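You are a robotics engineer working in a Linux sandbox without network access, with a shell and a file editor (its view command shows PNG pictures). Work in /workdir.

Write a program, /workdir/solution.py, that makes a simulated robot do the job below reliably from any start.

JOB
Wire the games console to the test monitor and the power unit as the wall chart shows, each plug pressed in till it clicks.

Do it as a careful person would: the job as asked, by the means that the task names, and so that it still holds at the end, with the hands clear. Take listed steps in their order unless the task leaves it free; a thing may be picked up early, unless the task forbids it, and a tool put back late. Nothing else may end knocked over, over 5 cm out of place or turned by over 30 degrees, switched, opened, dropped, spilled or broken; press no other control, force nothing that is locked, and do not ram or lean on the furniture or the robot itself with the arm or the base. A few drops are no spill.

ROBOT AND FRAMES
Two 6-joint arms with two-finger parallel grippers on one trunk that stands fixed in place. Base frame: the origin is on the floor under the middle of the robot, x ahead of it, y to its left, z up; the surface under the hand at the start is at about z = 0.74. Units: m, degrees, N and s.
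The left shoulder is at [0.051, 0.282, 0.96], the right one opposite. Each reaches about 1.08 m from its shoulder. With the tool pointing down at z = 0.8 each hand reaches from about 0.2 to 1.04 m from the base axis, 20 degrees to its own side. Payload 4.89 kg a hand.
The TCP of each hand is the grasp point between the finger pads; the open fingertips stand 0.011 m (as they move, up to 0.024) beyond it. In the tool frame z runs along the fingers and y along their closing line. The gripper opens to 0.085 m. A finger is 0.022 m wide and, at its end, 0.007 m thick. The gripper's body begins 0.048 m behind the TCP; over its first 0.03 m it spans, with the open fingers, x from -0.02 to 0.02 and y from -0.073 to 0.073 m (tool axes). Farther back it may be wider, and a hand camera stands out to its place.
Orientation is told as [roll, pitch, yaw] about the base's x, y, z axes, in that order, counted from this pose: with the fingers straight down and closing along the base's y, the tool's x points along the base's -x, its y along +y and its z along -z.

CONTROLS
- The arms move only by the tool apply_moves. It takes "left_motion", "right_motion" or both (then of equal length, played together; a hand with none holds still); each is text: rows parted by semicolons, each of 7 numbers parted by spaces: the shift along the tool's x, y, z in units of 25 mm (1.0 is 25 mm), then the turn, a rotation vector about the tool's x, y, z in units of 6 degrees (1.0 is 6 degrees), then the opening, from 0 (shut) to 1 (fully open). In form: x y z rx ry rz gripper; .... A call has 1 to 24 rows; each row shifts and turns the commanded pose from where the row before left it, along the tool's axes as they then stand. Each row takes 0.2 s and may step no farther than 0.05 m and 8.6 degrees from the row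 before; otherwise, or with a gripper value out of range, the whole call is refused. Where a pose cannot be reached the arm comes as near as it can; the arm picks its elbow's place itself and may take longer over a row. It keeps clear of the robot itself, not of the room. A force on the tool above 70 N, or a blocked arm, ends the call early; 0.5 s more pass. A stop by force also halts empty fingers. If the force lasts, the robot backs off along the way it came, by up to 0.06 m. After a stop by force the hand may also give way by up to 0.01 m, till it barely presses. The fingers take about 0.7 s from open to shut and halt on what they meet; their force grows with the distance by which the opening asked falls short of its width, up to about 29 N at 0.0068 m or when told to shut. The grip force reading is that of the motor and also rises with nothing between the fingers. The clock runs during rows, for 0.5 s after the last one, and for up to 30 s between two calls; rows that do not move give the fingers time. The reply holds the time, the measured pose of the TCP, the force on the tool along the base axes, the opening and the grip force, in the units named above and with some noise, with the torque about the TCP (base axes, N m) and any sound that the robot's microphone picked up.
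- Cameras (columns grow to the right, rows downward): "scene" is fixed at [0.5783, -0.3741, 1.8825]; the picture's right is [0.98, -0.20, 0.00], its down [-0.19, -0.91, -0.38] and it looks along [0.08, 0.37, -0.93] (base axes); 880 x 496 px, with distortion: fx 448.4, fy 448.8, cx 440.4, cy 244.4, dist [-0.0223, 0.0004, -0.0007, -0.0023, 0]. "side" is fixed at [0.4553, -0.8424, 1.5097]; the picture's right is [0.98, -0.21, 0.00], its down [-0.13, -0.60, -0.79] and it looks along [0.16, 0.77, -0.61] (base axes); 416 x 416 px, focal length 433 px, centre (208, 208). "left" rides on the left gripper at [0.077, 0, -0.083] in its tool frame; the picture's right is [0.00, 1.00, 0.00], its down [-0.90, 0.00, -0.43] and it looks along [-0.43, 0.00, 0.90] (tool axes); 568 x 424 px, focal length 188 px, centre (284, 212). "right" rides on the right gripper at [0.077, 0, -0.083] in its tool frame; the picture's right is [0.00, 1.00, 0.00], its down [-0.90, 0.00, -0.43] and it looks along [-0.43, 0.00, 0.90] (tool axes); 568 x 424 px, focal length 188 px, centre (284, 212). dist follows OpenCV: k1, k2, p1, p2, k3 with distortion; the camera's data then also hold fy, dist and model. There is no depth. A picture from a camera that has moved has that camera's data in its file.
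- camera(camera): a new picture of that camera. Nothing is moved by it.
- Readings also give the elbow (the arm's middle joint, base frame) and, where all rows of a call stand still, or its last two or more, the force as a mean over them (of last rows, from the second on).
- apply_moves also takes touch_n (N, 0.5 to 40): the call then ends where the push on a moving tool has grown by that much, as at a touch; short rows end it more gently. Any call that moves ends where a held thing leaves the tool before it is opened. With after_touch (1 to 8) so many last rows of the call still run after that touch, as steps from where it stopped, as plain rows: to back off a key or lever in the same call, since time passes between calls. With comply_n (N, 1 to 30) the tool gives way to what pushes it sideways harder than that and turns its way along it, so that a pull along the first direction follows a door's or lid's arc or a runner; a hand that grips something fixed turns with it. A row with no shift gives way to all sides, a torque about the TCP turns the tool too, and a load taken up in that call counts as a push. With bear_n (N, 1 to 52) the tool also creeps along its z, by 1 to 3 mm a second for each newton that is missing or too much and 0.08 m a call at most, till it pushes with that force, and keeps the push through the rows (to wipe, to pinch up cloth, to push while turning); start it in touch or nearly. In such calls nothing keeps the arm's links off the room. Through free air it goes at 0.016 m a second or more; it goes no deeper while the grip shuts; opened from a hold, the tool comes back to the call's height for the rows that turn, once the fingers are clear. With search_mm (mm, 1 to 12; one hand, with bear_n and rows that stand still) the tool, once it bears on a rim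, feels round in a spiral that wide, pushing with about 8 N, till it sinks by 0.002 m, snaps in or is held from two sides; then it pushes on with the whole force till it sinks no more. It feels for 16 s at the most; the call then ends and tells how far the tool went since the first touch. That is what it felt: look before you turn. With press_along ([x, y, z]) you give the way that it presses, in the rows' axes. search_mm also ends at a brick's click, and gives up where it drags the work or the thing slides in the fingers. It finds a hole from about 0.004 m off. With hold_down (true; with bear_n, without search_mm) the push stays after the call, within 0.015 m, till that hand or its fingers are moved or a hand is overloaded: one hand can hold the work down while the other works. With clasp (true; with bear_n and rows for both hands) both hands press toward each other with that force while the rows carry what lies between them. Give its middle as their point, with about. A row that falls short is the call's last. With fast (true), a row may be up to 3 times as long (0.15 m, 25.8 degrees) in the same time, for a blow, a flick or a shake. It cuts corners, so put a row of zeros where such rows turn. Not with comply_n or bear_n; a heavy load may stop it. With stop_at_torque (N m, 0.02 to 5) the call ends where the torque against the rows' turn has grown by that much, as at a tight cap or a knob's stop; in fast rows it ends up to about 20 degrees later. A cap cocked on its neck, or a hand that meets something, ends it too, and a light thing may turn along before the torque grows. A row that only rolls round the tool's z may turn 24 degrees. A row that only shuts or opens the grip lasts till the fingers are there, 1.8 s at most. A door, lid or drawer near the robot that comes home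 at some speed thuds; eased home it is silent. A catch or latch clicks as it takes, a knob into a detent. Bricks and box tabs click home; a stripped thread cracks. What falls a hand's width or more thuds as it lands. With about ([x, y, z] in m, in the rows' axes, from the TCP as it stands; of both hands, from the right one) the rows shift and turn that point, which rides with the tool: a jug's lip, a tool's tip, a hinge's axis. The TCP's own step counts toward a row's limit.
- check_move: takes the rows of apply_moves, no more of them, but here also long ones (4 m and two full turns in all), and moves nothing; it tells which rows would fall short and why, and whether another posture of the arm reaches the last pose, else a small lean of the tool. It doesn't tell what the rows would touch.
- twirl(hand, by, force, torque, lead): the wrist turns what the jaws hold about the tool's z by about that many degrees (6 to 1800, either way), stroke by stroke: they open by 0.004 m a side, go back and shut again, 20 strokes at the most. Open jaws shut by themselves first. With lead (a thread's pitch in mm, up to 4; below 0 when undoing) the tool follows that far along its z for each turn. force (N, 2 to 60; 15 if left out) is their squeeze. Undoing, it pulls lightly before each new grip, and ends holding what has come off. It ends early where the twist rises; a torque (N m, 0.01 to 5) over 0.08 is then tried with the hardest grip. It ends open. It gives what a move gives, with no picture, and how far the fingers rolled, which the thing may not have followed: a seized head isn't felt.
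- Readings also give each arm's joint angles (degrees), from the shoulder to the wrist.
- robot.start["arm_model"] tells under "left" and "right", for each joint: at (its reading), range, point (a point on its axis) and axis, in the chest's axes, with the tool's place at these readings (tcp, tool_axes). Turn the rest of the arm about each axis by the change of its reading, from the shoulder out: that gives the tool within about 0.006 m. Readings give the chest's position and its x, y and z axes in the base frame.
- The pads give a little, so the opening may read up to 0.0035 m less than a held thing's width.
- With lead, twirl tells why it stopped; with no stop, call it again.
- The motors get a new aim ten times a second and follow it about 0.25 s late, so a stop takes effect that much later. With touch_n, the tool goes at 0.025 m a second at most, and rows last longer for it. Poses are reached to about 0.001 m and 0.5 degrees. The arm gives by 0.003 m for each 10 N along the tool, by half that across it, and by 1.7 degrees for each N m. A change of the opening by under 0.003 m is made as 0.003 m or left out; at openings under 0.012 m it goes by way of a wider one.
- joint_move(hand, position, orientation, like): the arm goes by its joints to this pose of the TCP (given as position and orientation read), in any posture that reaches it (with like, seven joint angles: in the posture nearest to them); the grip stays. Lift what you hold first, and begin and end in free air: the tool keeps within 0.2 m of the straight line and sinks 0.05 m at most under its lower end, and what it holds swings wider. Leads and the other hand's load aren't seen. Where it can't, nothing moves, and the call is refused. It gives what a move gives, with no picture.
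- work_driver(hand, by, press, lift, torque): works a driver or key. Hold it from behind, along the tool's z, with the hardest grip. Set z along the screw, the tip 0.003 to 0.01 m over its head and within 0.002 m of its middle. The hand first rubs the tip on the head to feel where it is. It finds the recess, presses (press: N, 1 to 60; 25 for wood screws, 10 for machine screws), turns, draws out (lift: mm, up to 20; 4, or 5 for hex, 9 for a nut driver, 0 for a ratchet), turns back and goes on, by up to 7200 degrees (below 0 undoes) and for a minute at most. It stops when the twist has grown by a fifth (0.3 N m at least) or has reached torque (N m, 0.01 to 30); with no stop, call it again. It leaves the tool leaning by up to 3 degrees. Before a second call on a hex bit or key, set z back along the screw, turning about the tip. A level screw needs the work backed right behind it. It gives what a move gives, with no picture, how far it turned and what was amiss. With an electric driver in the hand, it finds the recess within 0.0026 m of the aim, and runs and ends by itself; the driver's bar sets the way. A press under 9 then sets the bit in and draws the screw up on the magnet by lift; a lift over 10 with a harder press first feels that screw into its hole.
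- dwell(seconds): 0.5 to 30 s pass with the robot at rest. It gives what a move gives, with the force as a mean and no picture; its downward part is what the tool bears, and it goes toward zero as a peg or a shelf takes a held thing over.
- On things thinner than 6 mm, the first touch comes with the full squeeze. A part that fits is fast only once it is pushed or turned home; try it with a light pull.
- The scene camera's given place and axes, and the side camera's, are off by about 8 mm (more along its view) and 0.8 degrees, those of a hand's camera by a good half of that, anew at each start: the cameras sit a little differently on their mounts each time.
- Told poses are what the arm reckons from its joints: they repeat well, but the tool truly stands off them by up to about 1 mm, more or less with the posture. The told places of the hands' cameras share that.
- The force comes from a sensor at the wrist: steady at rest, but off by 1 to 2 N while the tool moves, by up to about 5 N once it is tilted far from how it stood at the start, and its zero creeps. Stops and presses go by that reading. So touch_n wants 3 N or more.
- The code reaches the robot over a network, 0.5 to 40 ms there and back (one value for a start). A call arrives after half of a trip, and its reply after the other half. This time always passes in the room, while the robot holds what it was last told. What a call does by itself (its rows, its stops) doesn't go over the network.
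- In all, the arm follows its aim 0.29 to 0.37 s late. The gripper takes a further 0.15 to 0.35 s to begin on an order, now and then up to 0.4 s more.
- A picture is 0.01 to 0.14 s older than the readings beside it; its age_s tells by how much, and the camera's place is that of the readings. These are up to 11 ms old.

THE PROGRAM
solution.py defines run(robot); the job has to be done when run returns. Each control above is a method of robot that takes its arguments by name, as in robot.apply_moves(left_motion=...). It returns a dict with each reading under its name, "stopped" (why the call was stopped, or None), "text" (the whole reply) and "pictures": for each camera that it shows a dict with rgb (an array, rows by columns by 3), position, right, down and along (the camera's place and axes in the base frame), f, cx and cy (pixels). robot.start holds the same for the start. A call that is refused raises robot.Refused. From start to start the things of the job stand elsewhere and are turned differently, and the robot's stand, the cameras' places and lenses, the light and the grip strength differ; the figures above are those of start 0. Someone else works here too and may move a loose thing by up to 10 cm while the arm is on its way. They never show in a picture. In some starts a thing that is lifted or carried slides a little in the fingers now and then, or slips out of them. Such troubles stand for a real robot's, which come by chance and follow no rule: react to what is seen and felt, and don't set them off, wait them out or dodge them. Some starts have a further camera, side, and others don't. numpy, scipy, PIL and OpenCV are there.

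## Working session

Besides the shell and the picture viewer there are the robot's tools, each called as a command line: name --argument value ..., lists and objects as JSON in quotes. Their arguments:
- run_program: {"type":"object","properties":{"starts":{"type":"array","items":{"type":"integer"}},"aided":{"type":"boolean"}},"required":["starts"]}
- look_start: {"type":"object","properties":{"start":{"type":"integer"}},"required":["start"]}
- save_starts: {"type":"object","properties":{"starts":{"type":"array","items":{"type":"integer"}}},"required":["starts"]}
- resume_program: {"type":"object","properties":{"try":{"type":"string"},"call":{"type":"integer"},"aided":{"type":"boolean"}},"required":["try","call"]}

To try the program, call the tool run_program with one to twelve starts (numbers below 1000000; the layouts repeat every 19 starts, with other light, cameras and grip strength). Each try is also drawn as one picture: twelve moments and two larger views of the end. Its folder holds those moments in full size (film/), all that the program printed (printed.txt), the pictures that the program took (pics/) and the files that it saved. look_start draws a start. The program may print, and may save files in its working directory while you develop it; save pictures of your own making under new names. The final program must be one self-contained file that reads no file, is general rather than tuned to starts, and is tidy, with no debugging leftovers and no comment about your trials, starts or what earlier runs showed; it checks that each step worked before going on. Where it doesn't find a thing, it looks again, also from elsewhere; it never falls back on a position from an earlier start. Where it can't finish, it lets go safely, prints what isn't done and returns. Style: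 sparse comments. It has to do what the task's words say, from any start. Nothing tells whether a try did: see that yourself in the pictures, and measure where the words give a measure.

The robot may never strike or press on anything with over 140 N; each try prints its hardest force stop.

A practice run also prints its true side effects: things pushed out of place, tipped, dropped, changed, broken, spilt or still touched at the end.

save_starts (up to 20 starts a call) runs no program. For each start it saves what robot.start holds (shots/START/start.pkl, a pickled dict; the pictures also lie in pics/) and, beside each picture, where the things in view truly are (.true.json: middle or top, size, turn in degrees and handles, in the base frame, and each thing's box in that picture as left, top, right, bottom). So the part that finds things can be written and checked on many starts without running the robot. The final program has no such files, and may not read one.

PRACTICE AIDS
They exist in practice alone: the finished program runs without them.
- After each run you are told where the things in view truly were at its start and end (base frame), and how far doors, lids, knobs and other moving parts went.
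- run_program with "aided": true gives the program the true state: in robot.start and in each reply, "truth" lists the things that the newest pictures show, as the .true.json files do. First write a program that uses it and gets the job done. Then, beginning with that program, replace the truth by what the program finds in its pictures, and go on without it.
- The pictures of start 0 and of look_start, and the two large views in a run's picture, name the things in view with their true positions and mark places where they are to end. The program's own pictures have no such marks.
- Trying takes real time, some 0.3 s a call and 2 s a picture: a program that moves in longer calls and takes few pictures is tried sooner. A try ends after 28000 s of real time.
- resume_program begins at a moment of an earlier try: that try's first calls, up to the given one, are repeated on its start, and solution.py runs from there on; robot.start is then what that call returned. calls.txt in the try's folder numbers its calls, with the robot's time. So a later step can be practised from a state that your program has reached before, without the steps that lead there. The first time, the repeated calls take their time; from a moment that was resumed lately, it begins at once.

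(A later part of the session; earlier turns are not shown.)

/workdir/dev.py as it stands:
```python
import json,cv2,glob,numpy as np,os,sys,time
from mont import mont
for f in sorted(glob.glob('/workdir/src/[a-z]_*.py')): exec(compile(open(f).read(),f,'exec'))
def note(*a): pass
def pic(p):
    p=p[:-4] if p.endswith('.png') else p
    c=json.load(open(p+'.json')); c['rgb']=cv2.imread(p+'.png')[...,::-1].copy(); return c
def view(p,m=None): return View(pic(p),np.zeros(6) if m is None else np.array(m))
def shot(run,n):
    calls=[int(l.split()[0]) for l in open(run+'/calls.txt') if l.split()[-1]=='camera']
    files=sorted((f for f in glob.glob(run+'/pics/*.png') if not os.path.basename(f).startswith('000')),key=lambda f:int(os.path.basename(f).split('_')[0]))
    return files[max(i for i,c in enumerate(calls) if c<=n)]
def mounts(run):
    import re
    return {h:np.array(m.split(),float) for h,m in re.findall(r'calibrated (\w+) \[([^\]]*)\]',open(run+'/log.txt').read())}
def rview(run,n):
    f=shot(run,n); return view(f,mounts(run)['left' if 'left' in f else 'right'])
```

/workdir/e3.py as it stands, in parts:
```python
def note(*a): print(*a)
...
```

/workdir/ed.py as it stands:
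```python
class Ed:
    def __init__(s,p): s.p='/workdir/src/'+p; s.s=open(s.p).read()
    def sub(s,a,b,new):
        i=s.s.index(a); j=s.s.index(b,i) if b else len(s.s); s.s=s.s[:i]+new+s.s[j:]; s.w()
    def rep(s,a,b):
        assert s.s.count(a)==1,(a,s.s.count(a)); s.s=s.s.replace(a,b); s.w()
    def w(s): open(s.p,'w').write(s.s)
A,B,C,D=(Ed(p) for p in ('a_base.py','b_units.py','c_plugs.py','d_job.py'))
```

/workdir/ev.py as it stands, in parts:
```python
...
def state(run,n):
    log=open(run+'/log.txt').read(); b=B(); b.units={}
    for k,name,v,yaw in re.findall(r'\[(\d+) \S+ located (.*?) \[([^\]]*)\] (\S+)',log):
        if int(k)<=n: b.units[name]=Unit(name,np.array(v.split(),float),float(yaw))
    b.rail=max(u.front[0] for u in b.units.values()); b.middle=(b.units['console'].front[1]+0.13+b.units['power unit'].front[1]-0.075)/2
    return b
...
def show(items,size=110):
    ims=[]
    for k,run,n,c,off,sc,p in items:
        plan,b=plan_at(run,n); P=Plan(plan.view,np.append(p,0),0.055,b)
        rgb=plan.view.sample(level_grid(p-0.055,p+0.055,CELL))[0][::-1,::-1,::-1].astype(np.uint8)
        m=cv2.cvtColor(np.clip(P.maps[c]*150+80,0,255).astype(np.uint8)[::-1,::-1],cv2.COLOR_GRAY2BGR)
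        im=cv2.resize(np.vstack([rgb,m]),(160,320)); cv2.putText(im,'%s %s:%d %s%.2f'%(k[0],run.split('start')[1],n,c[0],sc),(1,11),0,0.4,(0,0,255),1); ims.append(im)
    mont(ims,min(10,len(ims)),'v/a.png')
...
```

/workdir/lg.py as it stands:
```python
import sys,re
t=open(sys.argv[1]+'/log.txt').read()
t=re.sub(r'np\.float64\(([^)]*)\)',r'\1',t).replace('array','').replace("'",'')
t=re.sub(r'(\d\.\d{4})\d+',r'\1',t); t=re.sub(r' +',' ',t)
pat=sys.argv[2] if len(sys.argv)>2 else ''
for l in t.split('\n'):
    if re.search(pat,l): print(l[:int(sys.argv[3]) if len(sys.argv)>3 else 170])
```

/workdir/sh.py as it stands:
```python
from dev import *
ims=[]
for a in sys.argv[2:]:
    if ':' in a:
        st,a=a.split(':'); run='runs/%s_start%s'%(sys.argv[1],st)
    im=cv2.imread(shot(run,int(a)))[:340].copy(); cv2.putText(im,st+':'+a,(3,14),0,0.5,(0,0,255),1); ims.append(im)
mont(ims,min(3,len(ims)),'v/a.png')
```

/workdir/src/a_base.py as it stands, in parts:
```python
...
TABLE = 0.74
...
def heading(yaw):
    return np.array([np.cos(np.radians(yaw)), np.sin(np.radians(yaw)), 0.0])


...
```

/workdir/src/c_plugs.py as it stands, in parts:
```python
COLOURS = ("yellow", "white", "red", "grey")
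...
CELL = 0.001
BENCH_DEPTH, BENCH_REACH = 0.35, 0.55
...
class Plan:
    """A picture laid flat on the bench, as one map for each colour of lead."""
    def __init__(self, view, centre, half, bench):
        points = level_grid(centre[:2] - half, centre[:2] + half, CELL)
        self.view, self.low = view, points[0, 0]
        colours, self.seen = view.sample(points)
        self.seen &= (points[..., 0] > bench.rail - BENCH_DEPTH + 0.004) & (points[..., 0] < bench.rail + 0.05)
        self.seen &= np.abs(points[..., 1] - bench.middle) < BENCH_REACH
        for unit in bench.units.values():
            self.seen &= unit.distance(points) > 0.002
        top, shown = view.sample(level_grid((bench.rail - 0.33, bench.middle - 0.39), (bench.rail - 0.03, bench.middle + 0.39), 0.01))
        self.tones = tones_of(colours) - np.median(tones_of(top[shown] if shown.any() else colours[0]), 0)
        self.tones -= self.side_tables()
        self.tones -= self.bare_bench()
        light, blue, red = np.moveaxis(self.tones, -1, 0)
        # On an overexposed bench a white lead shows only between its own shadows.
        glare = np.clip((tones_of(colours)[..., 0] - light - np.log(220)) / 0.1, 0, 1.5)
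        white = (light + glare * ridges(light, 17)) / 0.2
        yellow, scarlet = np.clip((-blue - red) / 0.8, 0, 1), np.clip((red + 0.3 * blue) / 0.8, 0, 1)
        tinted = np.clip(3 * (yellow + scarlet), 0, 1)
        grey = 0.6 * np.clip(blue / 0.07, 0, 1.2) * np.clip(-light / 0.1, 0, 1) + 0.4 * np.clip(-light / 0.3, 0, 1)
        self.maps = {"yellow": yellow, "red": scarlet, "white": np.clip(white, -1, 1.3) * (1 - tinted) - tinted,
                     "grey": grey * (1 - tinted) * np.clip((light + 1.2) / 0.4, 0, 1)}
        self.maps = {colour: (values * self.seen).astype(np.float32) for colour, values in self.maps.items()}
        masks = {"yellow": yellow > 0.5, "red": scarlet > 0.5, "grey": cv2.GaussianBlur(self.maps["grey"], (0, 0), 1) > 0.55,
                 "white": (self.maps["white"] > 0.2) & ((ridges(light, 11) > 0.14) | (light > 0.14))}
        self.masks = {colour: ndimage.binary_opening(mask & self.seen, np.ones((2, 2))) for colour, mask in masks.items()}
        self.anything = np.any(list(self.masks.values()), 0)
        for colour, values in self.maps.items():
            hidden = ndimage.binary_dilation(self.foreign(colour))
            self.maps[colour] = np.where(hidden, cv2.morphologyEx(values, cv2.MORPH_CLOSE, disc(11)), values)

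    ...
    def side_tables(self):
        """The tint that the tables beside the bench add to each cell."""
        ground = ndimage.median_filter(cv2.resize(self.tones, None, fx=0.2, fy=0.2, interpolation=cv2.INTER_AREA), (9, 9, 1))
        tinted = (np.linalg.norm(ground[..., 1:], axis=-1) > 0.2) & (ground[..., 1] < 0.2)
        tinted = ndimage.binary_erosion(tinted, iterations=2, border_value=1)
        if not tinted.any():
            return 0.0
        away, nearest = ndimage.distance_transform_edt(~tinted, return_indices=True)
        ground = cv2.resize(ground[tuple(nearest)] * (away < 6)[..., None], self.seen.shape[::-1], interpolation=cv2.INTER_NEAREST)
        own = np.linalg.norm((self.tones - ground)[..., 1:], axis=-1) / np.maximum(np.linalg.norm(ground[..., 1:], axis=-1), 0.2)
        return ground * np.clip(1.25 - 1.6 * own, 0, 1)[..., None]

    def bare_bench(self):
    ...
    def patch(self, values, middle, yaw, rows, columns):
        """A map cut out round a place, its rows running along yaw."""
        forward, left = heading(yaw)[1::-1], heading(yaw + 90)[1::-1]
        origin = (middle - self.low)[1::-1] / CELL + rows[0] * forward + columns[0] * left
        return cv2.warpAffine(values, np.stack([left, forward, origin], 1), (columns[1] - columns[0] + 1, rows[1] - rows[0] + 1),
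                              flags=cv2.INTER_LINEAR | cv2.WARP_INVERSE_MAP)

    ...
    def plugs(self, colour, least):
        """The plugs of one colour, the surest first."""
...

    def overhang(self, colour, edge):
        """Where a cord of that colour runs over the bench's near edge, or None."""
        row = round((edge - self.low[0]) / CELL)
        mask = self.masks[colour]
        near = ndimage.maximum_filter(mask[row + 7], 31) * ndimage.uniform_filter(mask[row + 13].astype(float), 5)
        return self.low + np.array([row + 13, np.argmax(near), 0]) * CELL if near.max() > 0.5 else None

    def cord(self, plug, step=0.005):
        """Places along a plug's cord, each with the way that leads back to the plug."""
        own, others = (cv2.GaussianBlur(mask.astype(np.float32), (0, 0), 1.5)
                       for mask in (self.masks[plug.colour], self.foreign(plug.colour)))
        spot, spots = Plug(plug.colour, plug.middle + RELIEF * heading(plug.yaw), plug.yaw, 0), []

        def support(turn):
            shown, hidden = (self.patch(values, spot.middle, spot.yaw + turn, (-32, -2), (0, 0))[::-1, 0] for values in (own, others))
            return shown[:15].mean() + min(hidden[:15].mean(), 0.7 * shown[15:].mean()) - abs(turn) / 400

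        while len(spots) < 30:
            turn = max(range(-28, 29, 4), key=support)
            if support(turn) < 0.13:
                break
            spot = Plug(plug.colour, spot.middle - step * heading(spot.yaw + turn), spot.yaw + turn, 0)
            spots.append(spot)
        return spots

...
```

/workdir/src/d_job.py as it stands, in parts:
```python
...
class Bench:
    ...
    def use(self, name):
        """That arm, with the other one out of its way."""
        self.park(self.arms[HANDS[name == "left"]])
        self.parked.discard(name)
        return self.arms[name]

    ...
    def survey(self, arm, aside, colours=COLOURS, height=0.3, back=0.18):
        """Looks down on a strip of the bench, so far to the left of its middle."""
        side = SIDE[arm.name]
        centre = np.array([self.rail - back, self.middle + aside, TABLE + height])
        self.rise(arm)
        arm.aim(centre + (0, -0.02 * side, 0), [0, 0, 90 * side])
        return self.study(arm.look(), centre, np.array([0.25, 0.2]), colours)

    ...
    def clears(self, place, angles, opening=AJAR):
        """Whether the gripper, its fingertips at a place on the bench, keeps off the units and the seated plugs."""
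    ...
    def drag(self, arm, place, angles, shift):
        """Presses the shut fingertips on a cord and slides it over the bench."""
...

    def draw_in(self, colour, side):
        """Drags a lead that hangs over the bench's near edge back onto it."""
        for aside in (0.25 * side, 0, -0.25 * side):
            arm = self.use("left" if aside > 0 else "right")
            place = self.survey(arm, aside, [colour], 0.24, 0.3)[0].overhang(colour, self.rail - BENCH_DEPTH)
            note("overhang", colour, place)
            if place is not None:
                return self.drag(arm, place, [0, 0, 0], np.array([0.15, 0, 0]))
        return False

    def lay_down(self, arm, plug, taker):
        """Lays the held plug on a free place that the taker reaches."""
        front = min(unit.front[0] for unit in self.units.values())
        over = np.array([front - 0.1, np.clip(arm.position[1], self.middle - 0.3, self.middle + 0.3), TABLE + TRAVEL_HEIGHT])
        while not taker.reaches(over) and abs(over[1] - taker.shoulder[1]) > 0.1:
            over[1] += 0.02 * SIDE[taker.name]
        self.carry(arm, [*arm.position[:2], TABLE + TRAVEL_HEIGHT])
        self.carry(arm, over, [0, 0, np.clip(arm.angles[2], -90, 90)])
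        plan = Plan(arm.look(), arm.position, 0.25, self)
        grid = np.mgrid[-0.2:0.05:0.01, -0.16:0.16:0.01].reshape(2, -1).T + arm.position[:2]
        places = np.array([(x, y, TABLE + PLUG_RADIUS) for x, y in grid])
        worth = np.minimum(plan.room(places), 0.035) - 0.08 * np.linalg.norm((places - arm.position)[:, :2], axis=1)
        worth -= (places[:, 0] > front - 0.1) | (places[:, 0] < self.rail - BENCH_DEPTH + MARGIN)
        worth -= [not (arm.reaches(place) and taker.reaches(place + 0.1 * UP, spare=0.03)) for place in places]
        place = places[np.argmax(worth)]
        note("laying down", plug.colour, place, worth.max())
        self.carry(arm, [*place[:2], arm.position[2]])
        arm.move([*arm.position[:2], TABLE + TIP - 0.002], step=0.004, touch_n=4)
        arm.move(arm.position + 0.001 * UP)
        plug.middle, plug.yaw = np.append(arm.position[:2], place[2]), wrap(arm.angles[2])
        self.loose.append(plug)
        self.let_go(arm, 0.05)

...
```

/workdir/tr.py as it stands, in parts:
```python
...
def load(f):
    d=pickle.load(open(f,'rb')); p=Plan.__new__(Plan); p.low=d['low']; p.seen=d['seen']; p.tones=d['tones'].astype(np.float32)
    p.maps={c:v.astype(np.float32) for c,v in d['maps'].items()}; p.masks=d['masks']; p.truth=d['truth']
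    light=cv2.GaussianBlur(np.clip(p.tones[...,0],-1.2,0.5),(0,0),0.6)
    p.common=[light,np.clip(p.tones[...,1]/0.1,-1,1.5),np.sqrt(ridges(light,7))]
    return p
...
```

```bash
cd /workdir && cat > t42.py <<'E'
from ev import *
res=[r for r in pickle.load(open('v/off.pkl','rb')) if r[2] in('grey','white')]
def sc(r):
    run,n,c,p=r
    P=Plan(rview(run,n),p,0.12,state(run,n))
    f=P.plugs(c,-12); g=[q for q in f if np.linalg.norm((q.middle-p)[:2])<0.014]
    o=[q.score for q in f if q not in g]
    return (g[0].score if g else -20, max(o,default=-20))
cv2.setNumThreads(1)
S=Pool(2).map(sc,res)
last=None
for r,s in zip(res,S):
    if r[0]!=last: print('\n',r[0][5:],r[2],end=': '); last=r[0]
    print('%d:%.1f/%.1f'%(r[1],*s),end='  ')
print()
if len(sys.argv)>1:
    sel=[];cnt={}
    for r,s in zip(res,S):
        k=(r[0],r[2]); cnt[k]=cnt.get(k,0)+1
        if cnt[k]<=4: sel.append(('o',r[0],r[1],r[2],1,s[0],r[3][:2]))
    show(sel)
E
time python3 t42.py s
```

```text
 020_start1 grey: 297:5.2/-8.9  
 020_start2 grey: 341:5.2/-4.3  
 024_start10 grey: 313:1.1/-7.7  316:3.9/-6.4  
 024_start13 grey: 333:0.9/-3.7  336:3.7/-5.2  353:-20.0/-20.0  356:6.7/-20.0  362:0.6/-2.8  365:2.1/-3.0  368:5.6/-7.8  
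 024_start2 grey: 386:1.2/-4.9  389:7.1/-7.9  
 024_start6 white: 328:6.3/-6.8  331:7.7/-5.3  377:8.2/-6.9  478:4.3/-7.9  516:4.3/-7.2  519:3.0/-6.6  557:4.0/-7.4  560:1.5/-6.8  595:3.3/-5.2  598:0.5/-7.2  633:3.0/-6.6  636:1.6/-6.7  671:3.1/-5.6  674:1.6/-5.8  708:3.7/-6.3  711:0.9/-6.0  745:5.2/-4.9  783:1.1/-7.3  819:6.8/-8.4  848:6.5/-7.6  
 026_start14 grey: 327:1.3/-6.0  330:4.2/-5.3  
 026_start19 grey: 361:-4.7/-4.3  381:-5.7/-5.6  415:-7.0/-3.9  435:-6.4/-4.8  453:-5.0/-4.8  473:-6.7/-3.7  491:-5.2/-2.9  511:-4.0/-3.7  517:-5.4/-6.2  537:-4.9/-4.0  543:-6.8/-5.6  563:-5.1/-4.8  728:-3.8/-5.0  751:-5.6/-2.7  771:-5.2/-5.8  792:-6.2/-3.0  812:-7.1/-5.0  848:-5.4/-3.2  868:-6.5/-4.6  903:-6.6/-5.8  912:-6.4/-2.8  932:-6.5/-5.8  967:-5.8/-2.6  987:-5.8/-4.1  1022:-4.4/-2.7  
 026_start20 grey: 309:6.5/-3.3  312:7.0/-8.4  
 026_start21 grey: 321:5.2/-2.6  
 026_start27 grey: 340:0.9/-6.0  343:4.6/-6.3  
real	0m56.996s
user	1m39.815s
sys	0m0.304s
```

View /workdir/v/a.png

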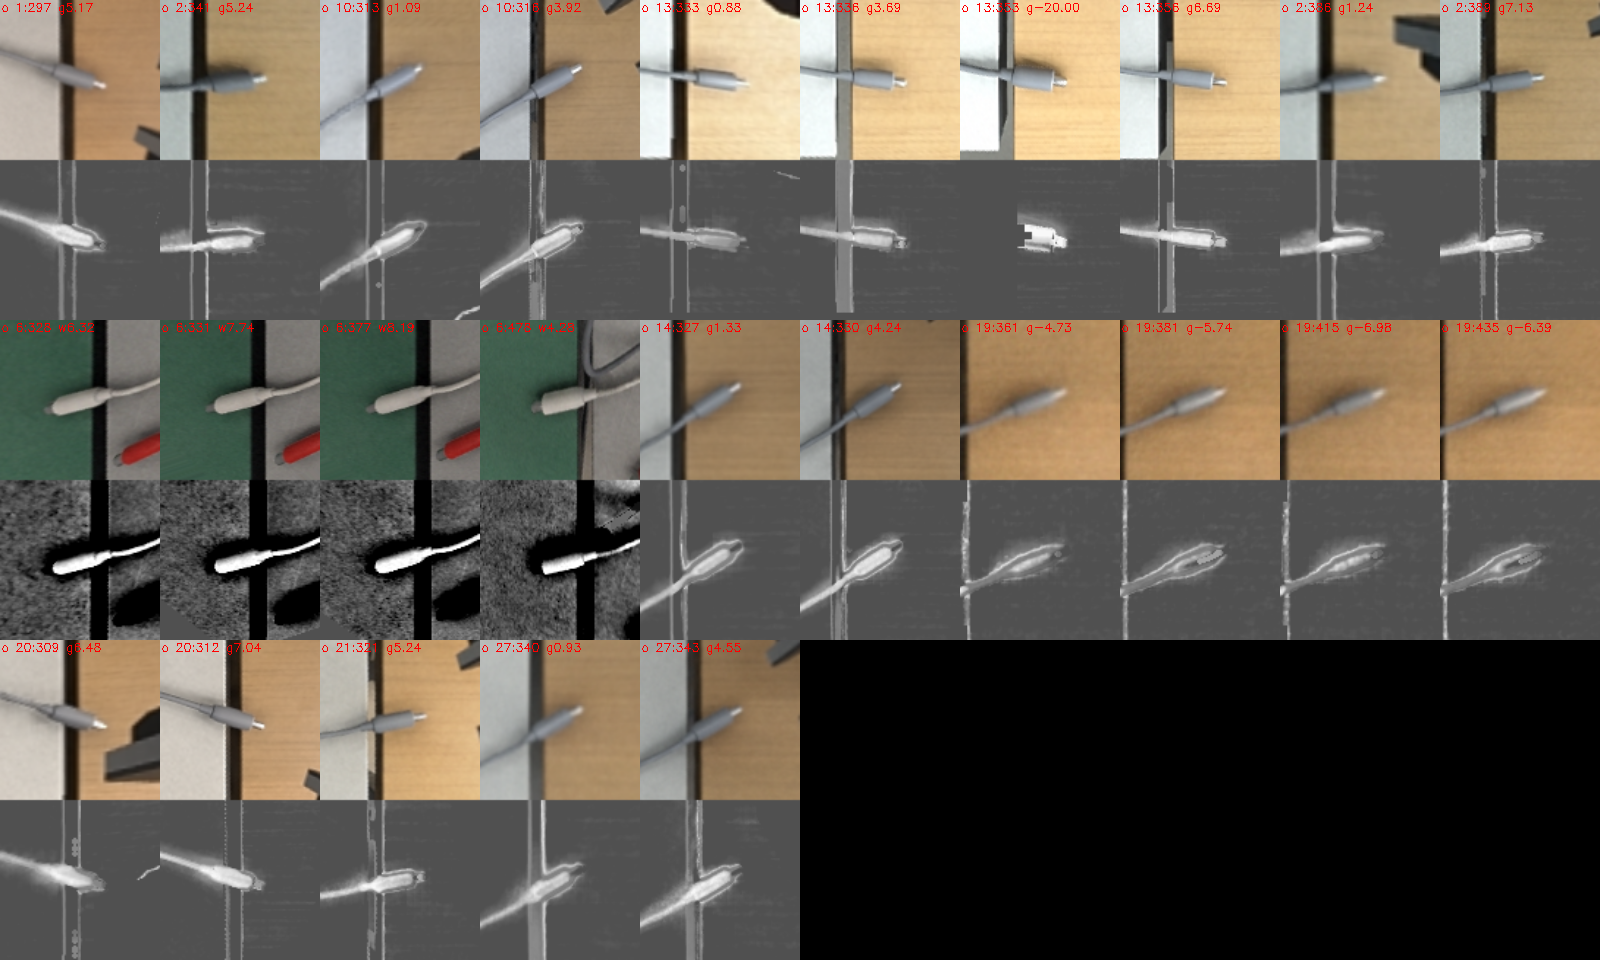

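```bash
cd /workdir && cp -r src old/src_026b && python3 - <<'E'
from ed import *
C.rep('''        self.tones -= self.side_tables()
''','''        ground, upon = self.side_tables()
        self.tones -= ground
''')
C.rep('''        grey = 0.6 * np.clip(blue / 0.07, 0, 1.2) * np.clip(-light / 0.1, 0, 1) + 0.4 * np.clip(-light / 0.3, 0, 1)
''','''        grey = 0.6 * np.clip(blue / 0.07, 0, 1.2) * np.clip(-light / 0.1, 0, 1) + 0.4 * np.clip(-light / 0.3, 0, 1)
        grey = np.maximum(grey, upon * np.clip((0.25 - light) / 0.15, 0, 1))
''')
C.rep('''        """The tint that the tables beside the bench add to each cell."""''','''        """The tint that the tables beside the bench add to each cell, and how surely something lies on them there."""''')
C.rep('''            return 0.0
        away''','''            return 0.0, 0.0
        away''')
C.rep('''        return ground * np.clip(1.25 - 1.6 * own, 0, 1)[..., None]
''','''        upon = cv2.resize(tinted.astype(np.float32), self.seen.shape[::-1]) * np.clip(2.5 * own - 1, 0, 1)
        return ground * np.clip(1.25 - 1.6 * own, 0, 1)[..., None], upon
''')
E
time python3 t42.py s
```

```text
 020_start1 grey: 297:5.6/-8.9  
 020_start2 grey: 341:4.8/-4.3  
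 024_start10 grey: 313:3.0/-7.7  316:4.1/-6.4  
 024_start13 grey: 333:5.2/-3.7  336:6.7/-5.2  353:-20.0/-20.0  356:9.0/-20.0  362:6.1/-2.8  365:4.8/-3.0  368:7.8/-7.8  
 024_start2 grey: 386:3.1/-4.9  389:9.3/-7.9  
 024_start6 white: 328:4.5/-6.8  331:4.9/-5.3  377:5.7/-6.9  478:2.0/-7.9  516:1.5/-7.2  519:1.2/-6.6  557:1.6/-5.8  560:0.6/-6.8  595:0.8/-7.0  598:0.5/-7.2  633:0.8/-6.6  636:1.6/-6.7  671:0.8/-5.6  674:1.6/-5.8  708:1.6/-6.3  711:-0.1/-6.0  745:2.3/-4.9  783:0.3/-7.3  819:3.6/-8.4  848:3.6/-7.6  
 026_start14 grey: 327:3.2/-6.0  330:5.8/-5.3  
 026_start19 grey: 361:-1.0/-4.3  381:1.4/-5.6  415:-0.9/-3.9  435:1.7/-4.8  453:-0.7/-4.8  473:1.5/-3.7  491:-2.0/-2.9  511:4.2/-3.7  517:-0.4/-6.2  537:2.1/-4.0  543:-1.8/-5.6  563:1.2/-4.8  728:0.8/-5.0  751:1.1/-2.7  771:2.1/-5.8  792:-1.2/-3.0  812:0.3/-5.0  848:-0.4/-3.2  868:1.1/-4.6  903:-1.9/-5.8  912:-0.6/-2.8  932:0.9/-5.8  967:-0.5/-2.6  987:1.2/-4.1  1022:0.1/-2.7  
 026_start20 grey: 309:7.0/-3.3  312:6.8/-8.4  
 026_start21 grey: 321:8.0/-7.3  
 026_start27 grey: 340:0.6/-6.0  343:5.1/-6.3  
real	0m56.052s
user	1m38.196s
sys	0m0.297s
```

View /workdir/v/a.png

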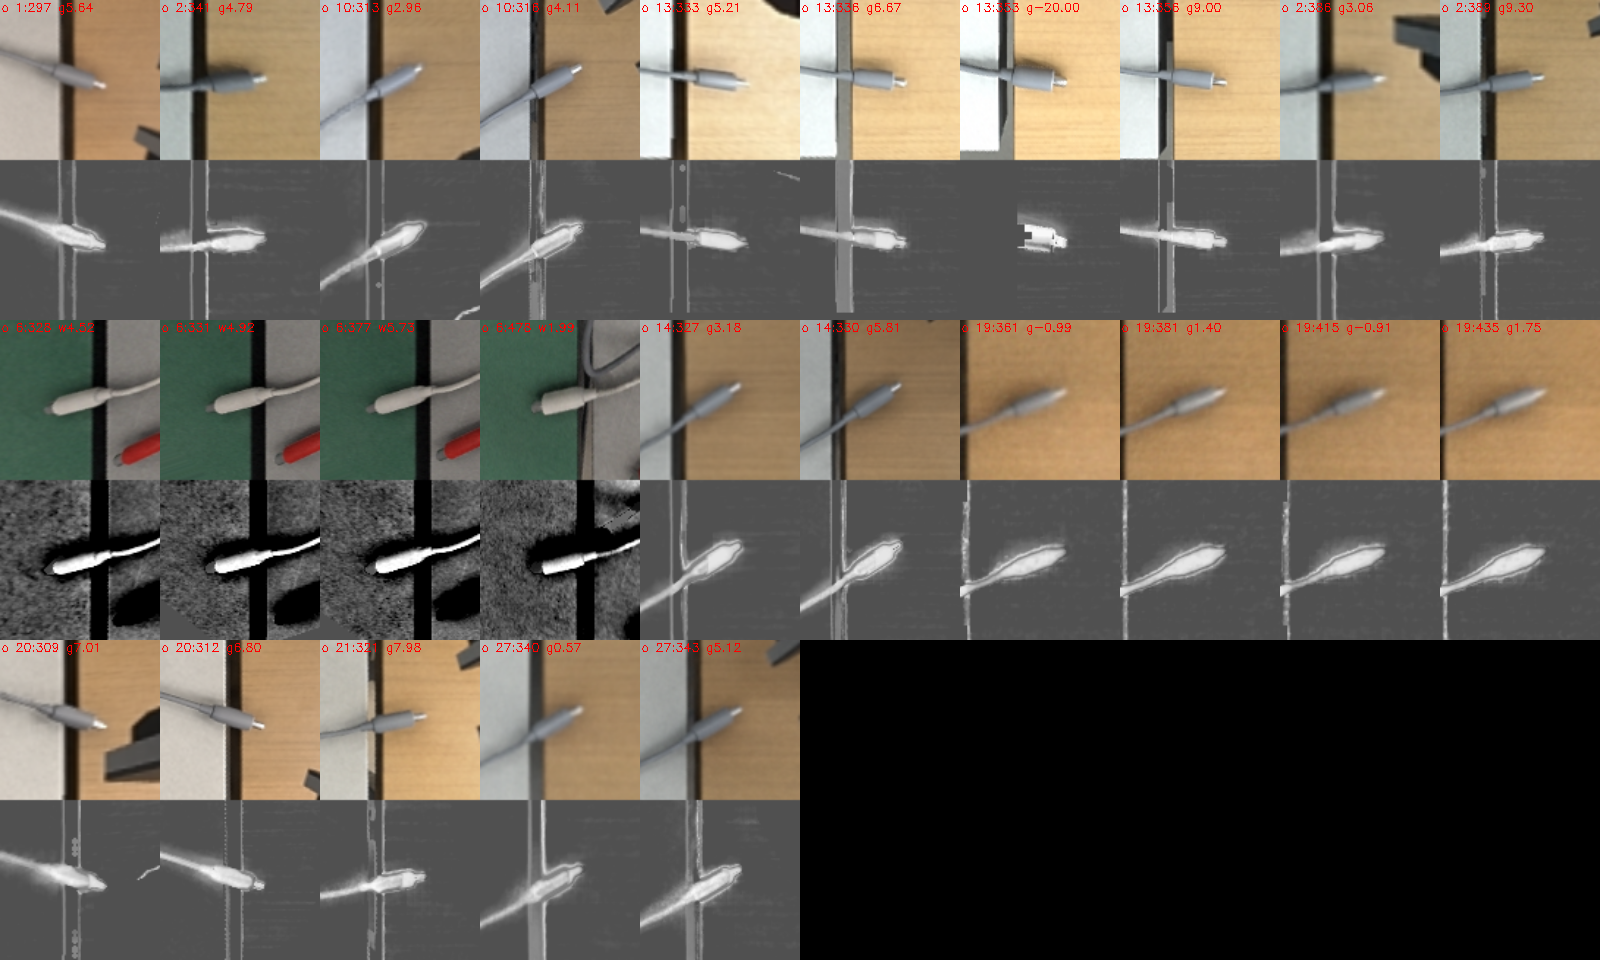

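```bash
cd /workdir && python3 - <<'E'
from ed import *
C.rep('''        grey = np.maximum(grey, upon * np.clip((0.25 - light) / 0.15, 0, 1))
''','')
C.rep('''        self.anything = np.any(list(self.masks.values()), 0)
''','''        self.anything = np.any(list(self.masks.values()), 0)
        pale = upon * np.clip((0.25 - light) / 0.15, 0, 1) * (1 - tinted) * self.seen
        self.maps["grey"] = np.maximum(self.maps["grey"], pale, dtype=np.float32)
''')
C.rep("np.clip(2.5 * own - 1, 0, 1)","np.clip(2.5 * own - 1.25, 0, 1)")
E
time python3 t42.py
cat > t43.py <<'E'
from ev import *
res=[r for r in pickle.load(open('v/off.pkl','rb')) if r[2]!='grey']
def sc(r):
    run,n,c,p=r
    P=Plan(rview(run,n),p,0.12,state(run,n))
    f=P.plugs('grey',-12); g=[q for q in f if np.linalg.norm((q.middle-p)[:2])<0.03]
    f=P.plugs(c,-12); h=[q for q in f if np.linalg.norm((q.middle-p)[:2])<0.014]
    return (g[0].score if g else -20), (h[0].score if h else -20)
cv2.setNumThreads(1)
S=Pool(2).map(sc,res)
last=None
for r,s in zip(res,S):
    if (r[0],r[2])!=last: print('\n',r[0][5:],r[2],end=': '); last=(r[0],r[2])
    print('%d:%.1f/%.1f'%(r[1],*s),end='  ')
E
python3 t43.py
```

```text
 020_start1 grey: 297:5.6/-8.9  
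 020_start2 grey: 341:5.4/-4.3  
 024_start10 grey: 313:2.9/-7.7  316:4.1/-6.4  
 024_start13 grey: 333:4.7/-3.7  336:6.6/-5.2  353:-20.0/-20.0  356:8.9/-20.0  362:5.5/-2.8  365:4.7/-3.0  368:7.7/-7.8  
 024_start2 grey: 386:3.2/-4.9  389:9.4/-7.9  
 024_start6 white: 328:6.3/-6.8  331:7.7/-5.3  377:8.2/-6.9  478:4.3/-7.9  516:4.3/-7.2  519:3.0/-6.6  557:4.0/-7.4  560:1.5/-6.8  595:3.3/-5.2  598:0.5/-7.2  633:3.0/-6.6  636:1.6/-6.7  671:3.1/-5.6  674:1.6/-5.8  708:3.7/-6.3  711:0.9/-6.0  745:5.2/-4.9  783:1.1/-7.3  819:6.8/-8.4  848:6.5/-7.6  
 026_start14 grey: 327:3.2/-6.0  330:6.1/-5.3  
 026_start19 grey: 361:-1.7/-4.3  381:1.1/-5.6  415:-1.6/-3.9  435:1.4/-4.8  453:-1.3/-4.8  473:1.1/-3.7  491:-2.6/-2.9  511:3.8/-3.7  517:-1.2/-6.2  537:1.7/-4.0  543:-2.3/-5.6  563:1.0/-4.8  728:-0.1/-5.0  751:0.2/-2.7  771:1.9/-5.8  792:-1.6/-3.0  812:0.1/-5.0  848:-1.1/-3.2  868:0.7/-4.6  903:-2.6/-5.8  912:-1.3/-2.8  932:0.5/-5.8  967:-1.2/-2.6  987:1.1/-4.1  1022:-1.0/-2.7  
 026_start20 grey: 309:6.8/-3.3  312:6.8/-8.4  
 026_start21 grey: 321:7.8/-7.3  
 026_start27 grey: 340:0.8/-6.0  343:5.1/-6.3  

 020_start17 yellow: 405:-8.6/3.7  475:-20.0/4.1  478:-9.4/4.8  521:-10.7/4.4  524:-9.7/4.3  
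 024_start13 yellow: 346:-8.4/3.9  349:-8.2/7.2  399:-8.2/4.2  426:-8.3/3.1  460:-9.3/2.9  492:-7.9/7.8  
 024_start15 yellow: 391:-9.7/4.4  394:-9.3/4.1  411:-7.6/1.8  414:-20.0/3.7  445:-8.0/1.2  474:-9.5/5.9  
 024_start17 yellow: 396:-4.4/4.8  462:-9.7/6.5  
 024_start3 yellow: 385:-4.8/4.9  414:-10.3/5.9  
 024_start6 white: 328:-6.7/6.3  331:-6.9/7.7  377:-8.2/8.2  478:-10.0/4.3  516:-8.5/4.3  519:-9.7/3.0  557:-7.7/4.0  560:-9.1/1.5  595:-7.4/3.3  598:-9.0/0.5  633:-7.2/3.0  636:-6.8/1.6  671:-7.8/3.1  674:-7.8/1.6  708:-7.4/3.7  711:-9.3/0.9  
 024_start6 yellow: 745:-1.5/6.0  
 024_start6 white: 745:-8.7/5.2  
 024_start6 yellow: 749:-2.7/-0.6  759:-4.8/-0.4  769:-4.3/7.3  773:-2.2/5.6  783:-4.3/6.4  
 024_start6 white: 783:-8.5/1.1  819:-8.0/6.8  848:-8.4/6.5  
 024_start8 yellow: 312:-20.0/3.3  315:-10.7/3.7  
 024_start9 yellow: 411:-6.8/4.5  443:-5.8/6.3  472:-6.0/6.4  
 026_start27 yellow: 373:-8.7/3.2  376:-20.0/1.1  379:-10.0/5.1  
real	0m51.693s
user	1m33.513s
sys	0m0.258s
```

```bash
cd /workdir && python3 - <<'E'
from ed import *
C.sub('    def overhang(self, colour, edge):','    def cord(self, plug','''    def overhang(self, colour, edge, inward):
        """Where a cord of that colour runs over an edge, given by a place on it and the yaw that leads inward; or None."""
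        outer, *_, inner = self.patch(self.masks[colour].astype(np.float32), edge, inward, (7, 13), (-200, 200))
        crossing = ndimage.maximum_filter(outer, 31) * ndimage.uniform_filter(inner, 5)
        if crossing.max() < 0.5:
            return None
        return edge + (13 * heading(inward) + (np.argmax(crossing) - 200) * heading(inward + 90)) * CELL

''')
D.sub('    def draw_in(self, colour, side):','    def lay_down(','''    def draw_in(self, colour, side):
        """Drags a lead that runs over the bench's near edge or its end back onto it."""
        edges = [(side * aside, BENCH_DEPTH, 0) for aside in (0.25, 0, -0.25)] + [(side * 0.38, 0.18, -90 * side)]
        for aside, back, inward in edges:
            arm = self.use("left" if aside > 0 else "right")
            plan, _ = self.survey(arm, aside, [colour], 0.24, min(back, 0.3))
            place = plan.overhang(colour, np.array([self.rail - back, self.middle + aside, TABLE]), inward)
            note("overhang", colour, place)
            if place is not None and self.clears(place, [0, 0, 0], opening=0):
                return self.drag(arm, place, [0, 0, 0], 0.15 * heading(inward))
        return False

''')
E
sed -n '/def overhang/,/def cord/p' src/c_plugs.py; cat ed.py; cat mkres.py; python3 lg.py runs/024_start4 "==|found" 160 | sed -n '1,60p' | cut -c1-200
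```

```text
    def overhang(self, colour, edge, inward):
        """Where a cord of that colour runs over an edge, given by a place on it and the yaw that leads inward; or None."""
        outer, *_, inner = self.patch(self.masks[colour].astype(np.float32), edge, inward, (7, 13), (-200, 200))
        crossing = ndimage.maximum_filter(outer, 31) * ndimage.uniform_filter(inner, 5)
        if crossing.max() < 0.5:
            return None
        return edge + (13 * heading(inward) + (np.argmax(crossing) - 200) * heading(inward + 90)) * CELL

    def cord(self, plug, step=0.005):
class Ed:
    def __init__(s,p): s.p='/workdir/src/'+p; s.s=open(s.p).read()
    def sub(s,a,b,new):
        i=s.s.index(a); j=s.s.index(b,i) if b else len(s.s); s.s=s.s[:i]+new+s.s[j:]; s.w()
    def rep(s,a,b):
        assert s.s.count(a)==1,(a,s.s.count(a)); s.s=s.s.replace(a,b); s.w()
    def w(s): open(s.p,'w').write(s.s)
A,B,C,D=(Ed(p) for p in ('a_base.py','b_units.py','c_plugs.py','d_job.py'))
# mkres.py RUN CALL "code using b (Bench)" -> solution.py that resumes with the bench state of that moment
import sys,re,glob,numpy as np
run,n,code=sys.argv[1],int(sys.argv[2]),sys.argv[3]
log=[(int(re.match(r'\[(\d+)',l)[1]),l) for l in open(run+'/log.txt') if re.match(r'\[(\d+)',l)]
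units={};mount={};seated=[];cur=None
for k,l in log:
    if k>n: break
    if m:=re.search(r'located (.*?) \[([^\]]*)\] (\S+)',l): units[m[1]]=([float(v) for v in m[2].split()],float(m[3]))
    if m:=re.search(r'calibrated (\w+) \[([^\]]*)\]',l): mount[m[1]]=[float(v) for v in m[2].split()]
    if m:=re.search(r'==  (console|monitor|power unit) (VIDEO|L|R|9 V|12 V) ',l): cur=(m[1],m[2])
    if 'heard: : snap' in l: seated.append(cur)
src=''.join(open(f).read() for f in sorted(glob.glob('src/[a-d]_*.py')))
src+=f'''

def run(robot):
    robot.start.setdefault("chest position",[0,0,0.96]); robot.start.setdefault("arm_model",{{"left":{{"point":[[0.06,0.42,0]]}},"right":{{"point":[[0.06,-0.42,0]]}}}})
    b=Bench(robot)
    b.units={{k:Unit(k,*v) for k,v in {units!r}.items()}}
    for k,v in {mount!r}.items(): b.arms[k].mount=np.array(v)
    for u,l in {seated!r}: b.units[u].seated[l]=True
    for u in b.units.values(): u.backed=True
    b.rail=max(u.front[0] for u in b.units.values()); b.middle=(b.units['console'].front[1]+0.13+b.units['power unit'].front[1]-0.075)/2
'''+''.join('    '+l+'\n' for l in code.split('\n'))+'    print(b.unfinished())\n'
open('solution.py','w').write(src+open('src/dev_tail.py').read().replace('> 1900','> 2600'))
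[95 137s] found [(y, ([0.776, 0.197]), 86, 0.94), (g, ([0.649, 0.182]), 74, 0.91), (g, ([0.644, 0.105]), 76, 0.84)]
[98 141s] found [(y, ([0.774, 0.194]), 86, 0.94), (w, ([0.552, 0.234]), 90, 0.89), (r, ([0.521, 0.272]), 88, 0.95), (g, ([0.647, 0.18 ]), 72, 0.86), (g, ([0.642
[102 150s] found [(y, ([ 0.777, -0.317]), -90, 0.94), (r, ([ 0.518, -0.245]), -94, 0.94), (g, ([ 0.515, -0.309]), -102, 0.88), (g, ([ 0.529, -0.207]), 88, 0.7)]
[105 154s] found [(y, ([ 0.775, -0.316]), -90, 0.93), (g, ([ 0.548, -0.401]), -98, 0.89), (g, ([ 0.515, -0.31 ]), -100, 0.87)]
[108 157s] found []
[111 160s] found []
[114 164s] found []
[118 172s] found []
[121 175s] found [(w, ([0.552, 0.233]), 90, 0.89)]
[124 178s] found []
[128 185s] found [(w, ([ 0.541, -0.729]), 170, 0.66), (w, ([ 0.505, -0.74 ]), 112, 0.65)]
[128 185s] == monitor L right 0.0 by right
[131 191s] found []
[134 196s] found []
[137 199s] found []
[140 204s] found []
[144 212s] found []
[147 216s] found [(w, ([0.552, 0.234]), 90, 0.89)]
[150 220s] found []
[154 228s] found [(w, ([ 0.549, -0.729]), 2, 0.71), (w, ([ 0.514, -0.751]), -56, 0.69)]
[154 228s] == monitor L right 0.0 by right
[157 233s] found [(w, ([ 0.581, -0.711]), 4, 0.6), (w, ([ 0.584, -0.776]), -92, 0.59), (g, ([ 0.573, -0.76 ]), -126, 0.7)]
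[160 236s] found [(w, ([ 0.523, -0.735]), 170, 0.62), (w, ([ 0.574, -0.713]), 6, 0.61), (w, ([ 0.695, -0.824]), 12, 0.6)]
[160 236s] == monitor L right 0.0 by right
[164 245s] found []
[164 245s] == monitor L right 0.0 by right
[168 254s] found []
[171 261s] found []
[174 264s] found []
[177 268s] found []
[181 276s] found []
[184 279s] found [(w, ([0.552, 0.234]), 88, 0.88)]
[187 283s] found []
[191 291s] found [(w, ([ 0.541, -0.729]), 174, 0.71), (w, ([ 0.513, -0.751]), -56, 0.66)]
[191 291s] == monitor L right 0.0 by right
[194 296s] found []
[197 301s] found []
[200 304s] found []
[203 308s] found []
[207 316s] found []
[210 320s] found [(w, ([0.552, 0.234]), 90, 0.89)]
[213 323s] found []
[217 331s] found [(w, ([ 0.549, -0.729]), 2, 0.69), (w, ([ 0.513, -0.75 ]), -58, 0.69)]
[217 331s] == monitor L right 0.0 by right
[220 336s] found [(w, ([ 0.575, -0.782]), -4, 0.62), (w, ([ 0.568, -0.711]), 176, 0.61), (g, ([ 0.572, -0.76 ]), -128, 0.69)]
[224 345s] found [(w, ([ 0.55 , -0.709]), 164, 0.6), (w, ([ 0.557, -0.783]), 8, 0.58), (g, ([ 0.581, -0.77 ]), 168, 0.73)]
[227 348s] == monitor VIDEO right 0.0 by right
[230 353s] found [(y, ([ 0.776, -0.318]), -92, 0.94)]
[236 369s] == monitor VIDEO right 0.0 by right
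[239 373s] found [(y, ([ 0.713, -0.309]), -96, 0.93), (g, ([ 0.551, -0.402]), -94, 0.81)]
[271 443s] == monitor R right 0.0 by right
[274 447s] found [(r, ([ 0.518, -0.244]), -92, 0.94), (g, ([ 0.563, -0.29 ]), -90, 0.69)]
[306 503s] == monitor L right 0.0 by right
[310 511s] found [(g, ([ 0.587, -0.768]), 166, 0.74)]
[313 517s] found []
[316 520s] found []
[319 524s] found []
[323 532s] found []
[326 536s] found [(w, ([0.552, 0.233]), 90, 0.89)]
[329 539s] found []
```

```bash
cd /workdir && cat > t44.py <<'E'
from ev import *
run='runs/026_start19'
for n in (378,381):
    b=state(run,n); e=np.array([b.rail-0.18,b.middle-0.38,TABLE])
    P=Plan(rview(run,n),e,np.array([0.25,0.2]),b); print(n,[P.overhang(c,e,90) for c in COLOURS])
run='runs/024_start4'
for n in (102,105,108,111,114,310,313,316,319):
    b=state(run,n); v=rview(run,n); e=np.array([b.rail-0.35,v.position[1],TABLE])
    P=Plan(v,e+(0.1,0,0),np.array([0.25,0.2]),b); print(n,v.position.round(2),[P.overhang(c,e,0) for c in COLOURS])
E
python3 t44.py; python3 sh.py 024 4:102 4:105 4:313 4:316; python3 mkres.py runs/024_start4 105 "b.connect('monitor','L',-1)"
```

```text
378 [None, None, None, array([ 0.6037 , -0.37815,  0.74   ])]
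381 [None, None, None, array([ 0.5997 , -0.37815,  0.74   ])]
102 [ 0.62 -0.2   1.04] [None, None, None, None]
105 [ 0.62 -0.35  1.04] [None, None, None, None]
108 [ 0.62 -0.35  1.04] [None, None, None, None]
111 [ 0.62 -0.51  1.04] [None, None, None, None]
114 [ 0.62 -0.16  1.04] [None, None, None, None]
310 [ 0.6  -0.72  0.93] [None, None, None, None]
313 [ 0.62 -0.35  1.04] [None, None, None, None]
316 [ 0.62 -0.51  1.04] [None, None, None, None]
319 [ 0.62 -0.16  1.04] [None, None, None, None]
```

View /workdir/v/a.png

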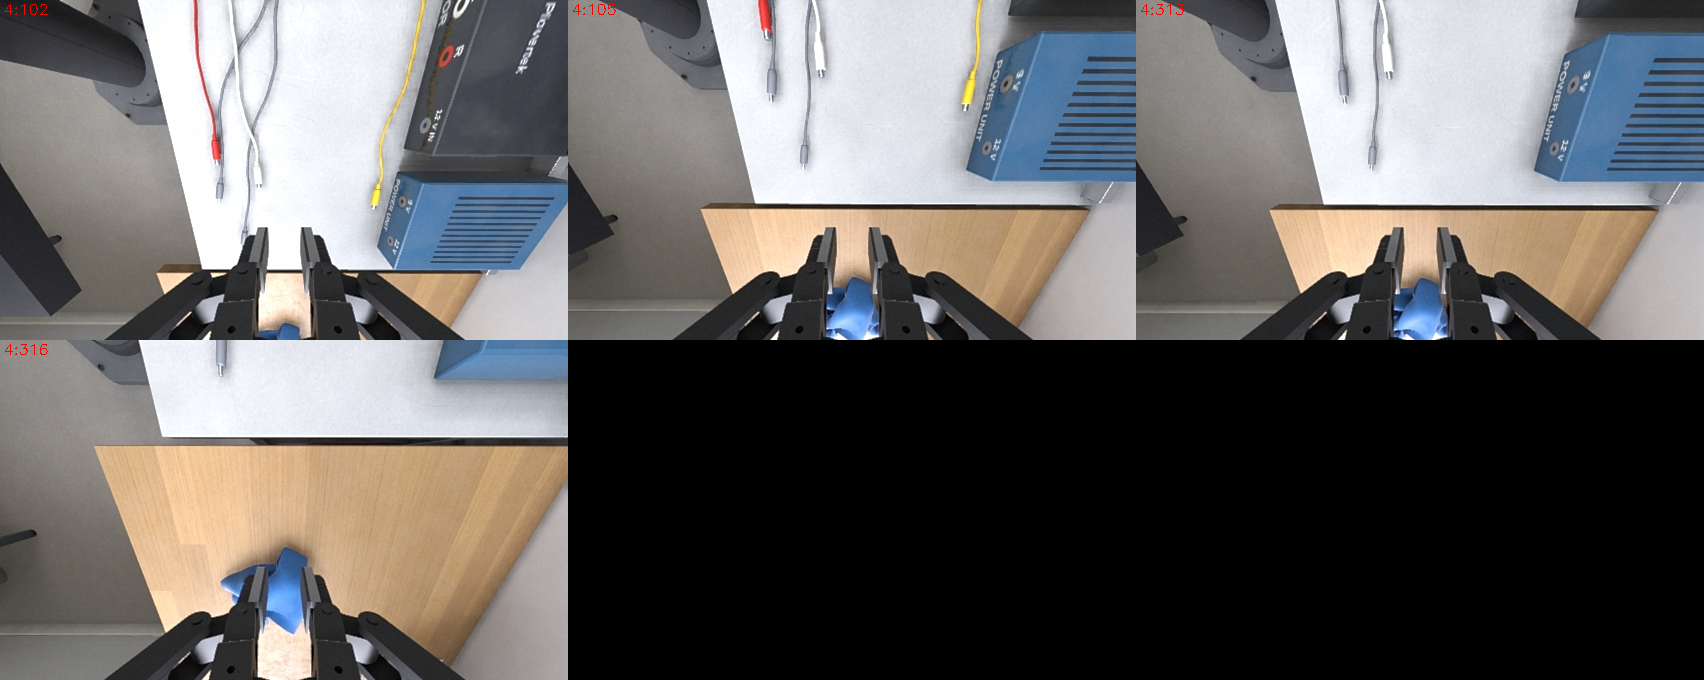

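```bash
cd /workdir && python3 - <<'E'
import json,glob
for r in sorted(glob.glob('runs/02[046]_*')):
    seen=set()
    for f in sorted(glob.glob(r+'/truth_*.json'),key=lambda f:int(f.split('_')[-1][:-5])):
        for x in json.load(open(f)):
            if 'plug' in x['name'] and x['centre'][2]<0.735 and x['name'] not in seen:
                seen.add(x['name']); print(f,x['name'],x['centre'])
E
python3 lg.py runs/024_start4 "==|snap|pulling|laying" 120 | awk -F'[][ ]' '$2>306' | head -50
```

```text
runs/024_start4/truth_708.json white phono plug [0.416, -0.259, 0.602]
runs/024_start4/truth_708.json red phono plug [0.427, -0.25, 0.589]
[333 548s] == monitor L right 0.0 by right
[342 564s] == monitor L right 0.0 by right
[373 627s] heard: : snap
[380 638s] == console 9 V left -0.0 by left
[413 703s] heard: : snap
[420 712s] == power unit 9 V right 0.0 by right
[444 759s] heard: : snap
[451 769s] == monitor 12 V left -24.0 by left
[475 824s] heard: : snap
[483 835s] == power unit 12 V right 0.0 by right
[510 884s] heard: : snap
[517 894s] == console R left -0.0 by left
[532 913s] == console R left -0.0 by left
[535 915s] == console VIDEO left -0.0 by left
[538 919s] pulling out yellow at [0.7807 0.2012 0.746 ] [0, -10, 0] cost 11.0312 of 12 buried False
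[544 936s] == console VIDEO left -0.0 by left
[568 981s] heard: : snap
[573 987s] == console L left -0.0 by left
[585 1003s] == console L left -0.0 by left
[588 1005s] == console R left -0.0 by left
[597 1017s] == console R left -0.0 by left
[600 1019s] pulling out red at [0.5509 0.13 0.746 ] [0, 0, 92.0] cost 24.0 of 60 buried True
[607 1037s] == console R left -0.0 by left
[619 1052s] == console R left -0.0 by left
[622 1054s] pulling out red at [0.5279 0.0141 0.746 ] [0, 0, 71.9999] cost 28.6406 of 60 buried True
[629 1071s] == console R left -0.0 by left
[641 1086s] == console R left -0.0 by left
[644 1088s] pulling out red at [ 0.4865 -0.1009 0.746 ] [0, 0, 72.0] cost 32.0 of 60 buried True
[651 1104s] == console R left -0.0 by left
[663 1119s] == console R left -0.0 by left
[666 1121s] pulling out red at [ 0.4617 -0.166 0.746 ] [0, 0, 93.9999] cost 305.0625 of 60 buried True
[672 1136s] == console L left -0.0 by left
[675 1140s] == console L left -0.0 by left
[678 1143s] == console L left -0.0 by left
[681 1146s] == console L left -0.0 by left
[696 1166s] == console L left -0.0 by left
[699 1168s] pulling out white at [ 0.4662 -0.2053 0.746 ] [0, 0, 75.9999] cost 285.3789 of 6 buried True
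[705 1181s] == console L left -0.0 by left
[791 1309s] == console R left -0.0 by left
```

```bash
cd /workdir && python3 mkres.py runs/024_start4 708 "b.connect('console','L',1); b.connect('console','R',1)"
```

```text
(no output)
```

resume_program --try "024_start4" --call 708 --aided true

```text
start 4: the program ran to its end; ended at 1830 s after 388 calls; force stops 0; side effects: none; picture: runs/027_start4/film.png
truly, at the start (base frame, m): yellow phono lead middle [0.775, -0.062, 0.742]; yellow phono plug middle [0.773, 0.198, 0.746], turned -180.0 degrees; yellow phono plug middle [0.776, -0.322, 0.746], turned -179.0 degrees; white phono lead middle [0.556, -0.025, 0.744]; white phono plug middle [0.553, 0.236, 0.746], turned -179.0 degrees; white phono plug middle [0.579, -0.285, 0.746], turned -177.0 degrees; red phono lead middle [0.518, 0.012, 0.743]; red phono plug middle [0.521, 0.273, 0.746], turned 180.0 degrees; red phono plug middle [0.518, -0.248, 0.746], turned 178.0 degrees; grey supply lead middle [0.581, -0.066, 0.743]; grey supply plug middle [0.648, 0.183, 0.746], turned 165.0 degrees; grey supply plug middle [0.513, -0.314, 0.746], turned 167.0 degrees; grey supply lead middle [0.594, -0.149, 0.743]; grey supply plug middle [0.643, 0.108, 0.746], turned 169.0 degrees; grey supply plug middle [0.546, -0.405, 0.746], turned 170.0 degrees; games console middle [0.904, 0.145, 0.802], turned -90.0 degrees
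truly, at the end (base frame, m): yellow phono lead middle [0.68, 0.074, 0.757]; yellow phono plug middle [0.791, 0.237, 0.778], turned 25.0 degrees; yellow phono plug middle [0.791, -0.055, 0.778], turned -89.0 degrees; white phono lead middle [0.562, -0.169, 0.734]; white phono plug middle [0.433, -0.202, 0.59], turned -154.0 degrees; white phono plug middle [0.791, -0.097, 0.778], turned -89.0 degrees; red phono lead middle [0.556, -0.184, 0.73]; red phono plug middle [0.438, -0.215, 0.579], turned -150.0 degrees; red phono plug middle [0.791, -0.138, 0.778], turned -90.0 degrees; grey supply lead middle [0.698, -0.124, 0.757]; grey supply plug middle [0.792, 0.053, 0.778], turned 91.0 degrees; grey supply plug middle [0.792, -0.313, 0.778], turned -91.0 degrees; grey supply lead middle [0.685, -0.253, 0.758]; grey supply plug middle [0.792, -0.208, 0.778], turned 89.0 degrees; grey supply plug middle [0.792, -0.386, 0.778], turned -90.0 degrees; duster middle [0.61, -0.745, 0.762], its own corners [[0.583, -0.799, 0.741], [0.497, -0.725, 0.741], [0.63, -0.771, 0.792], [0.699, -0.816, 0.743]], 20% lying open
['console L', 'console R']
```

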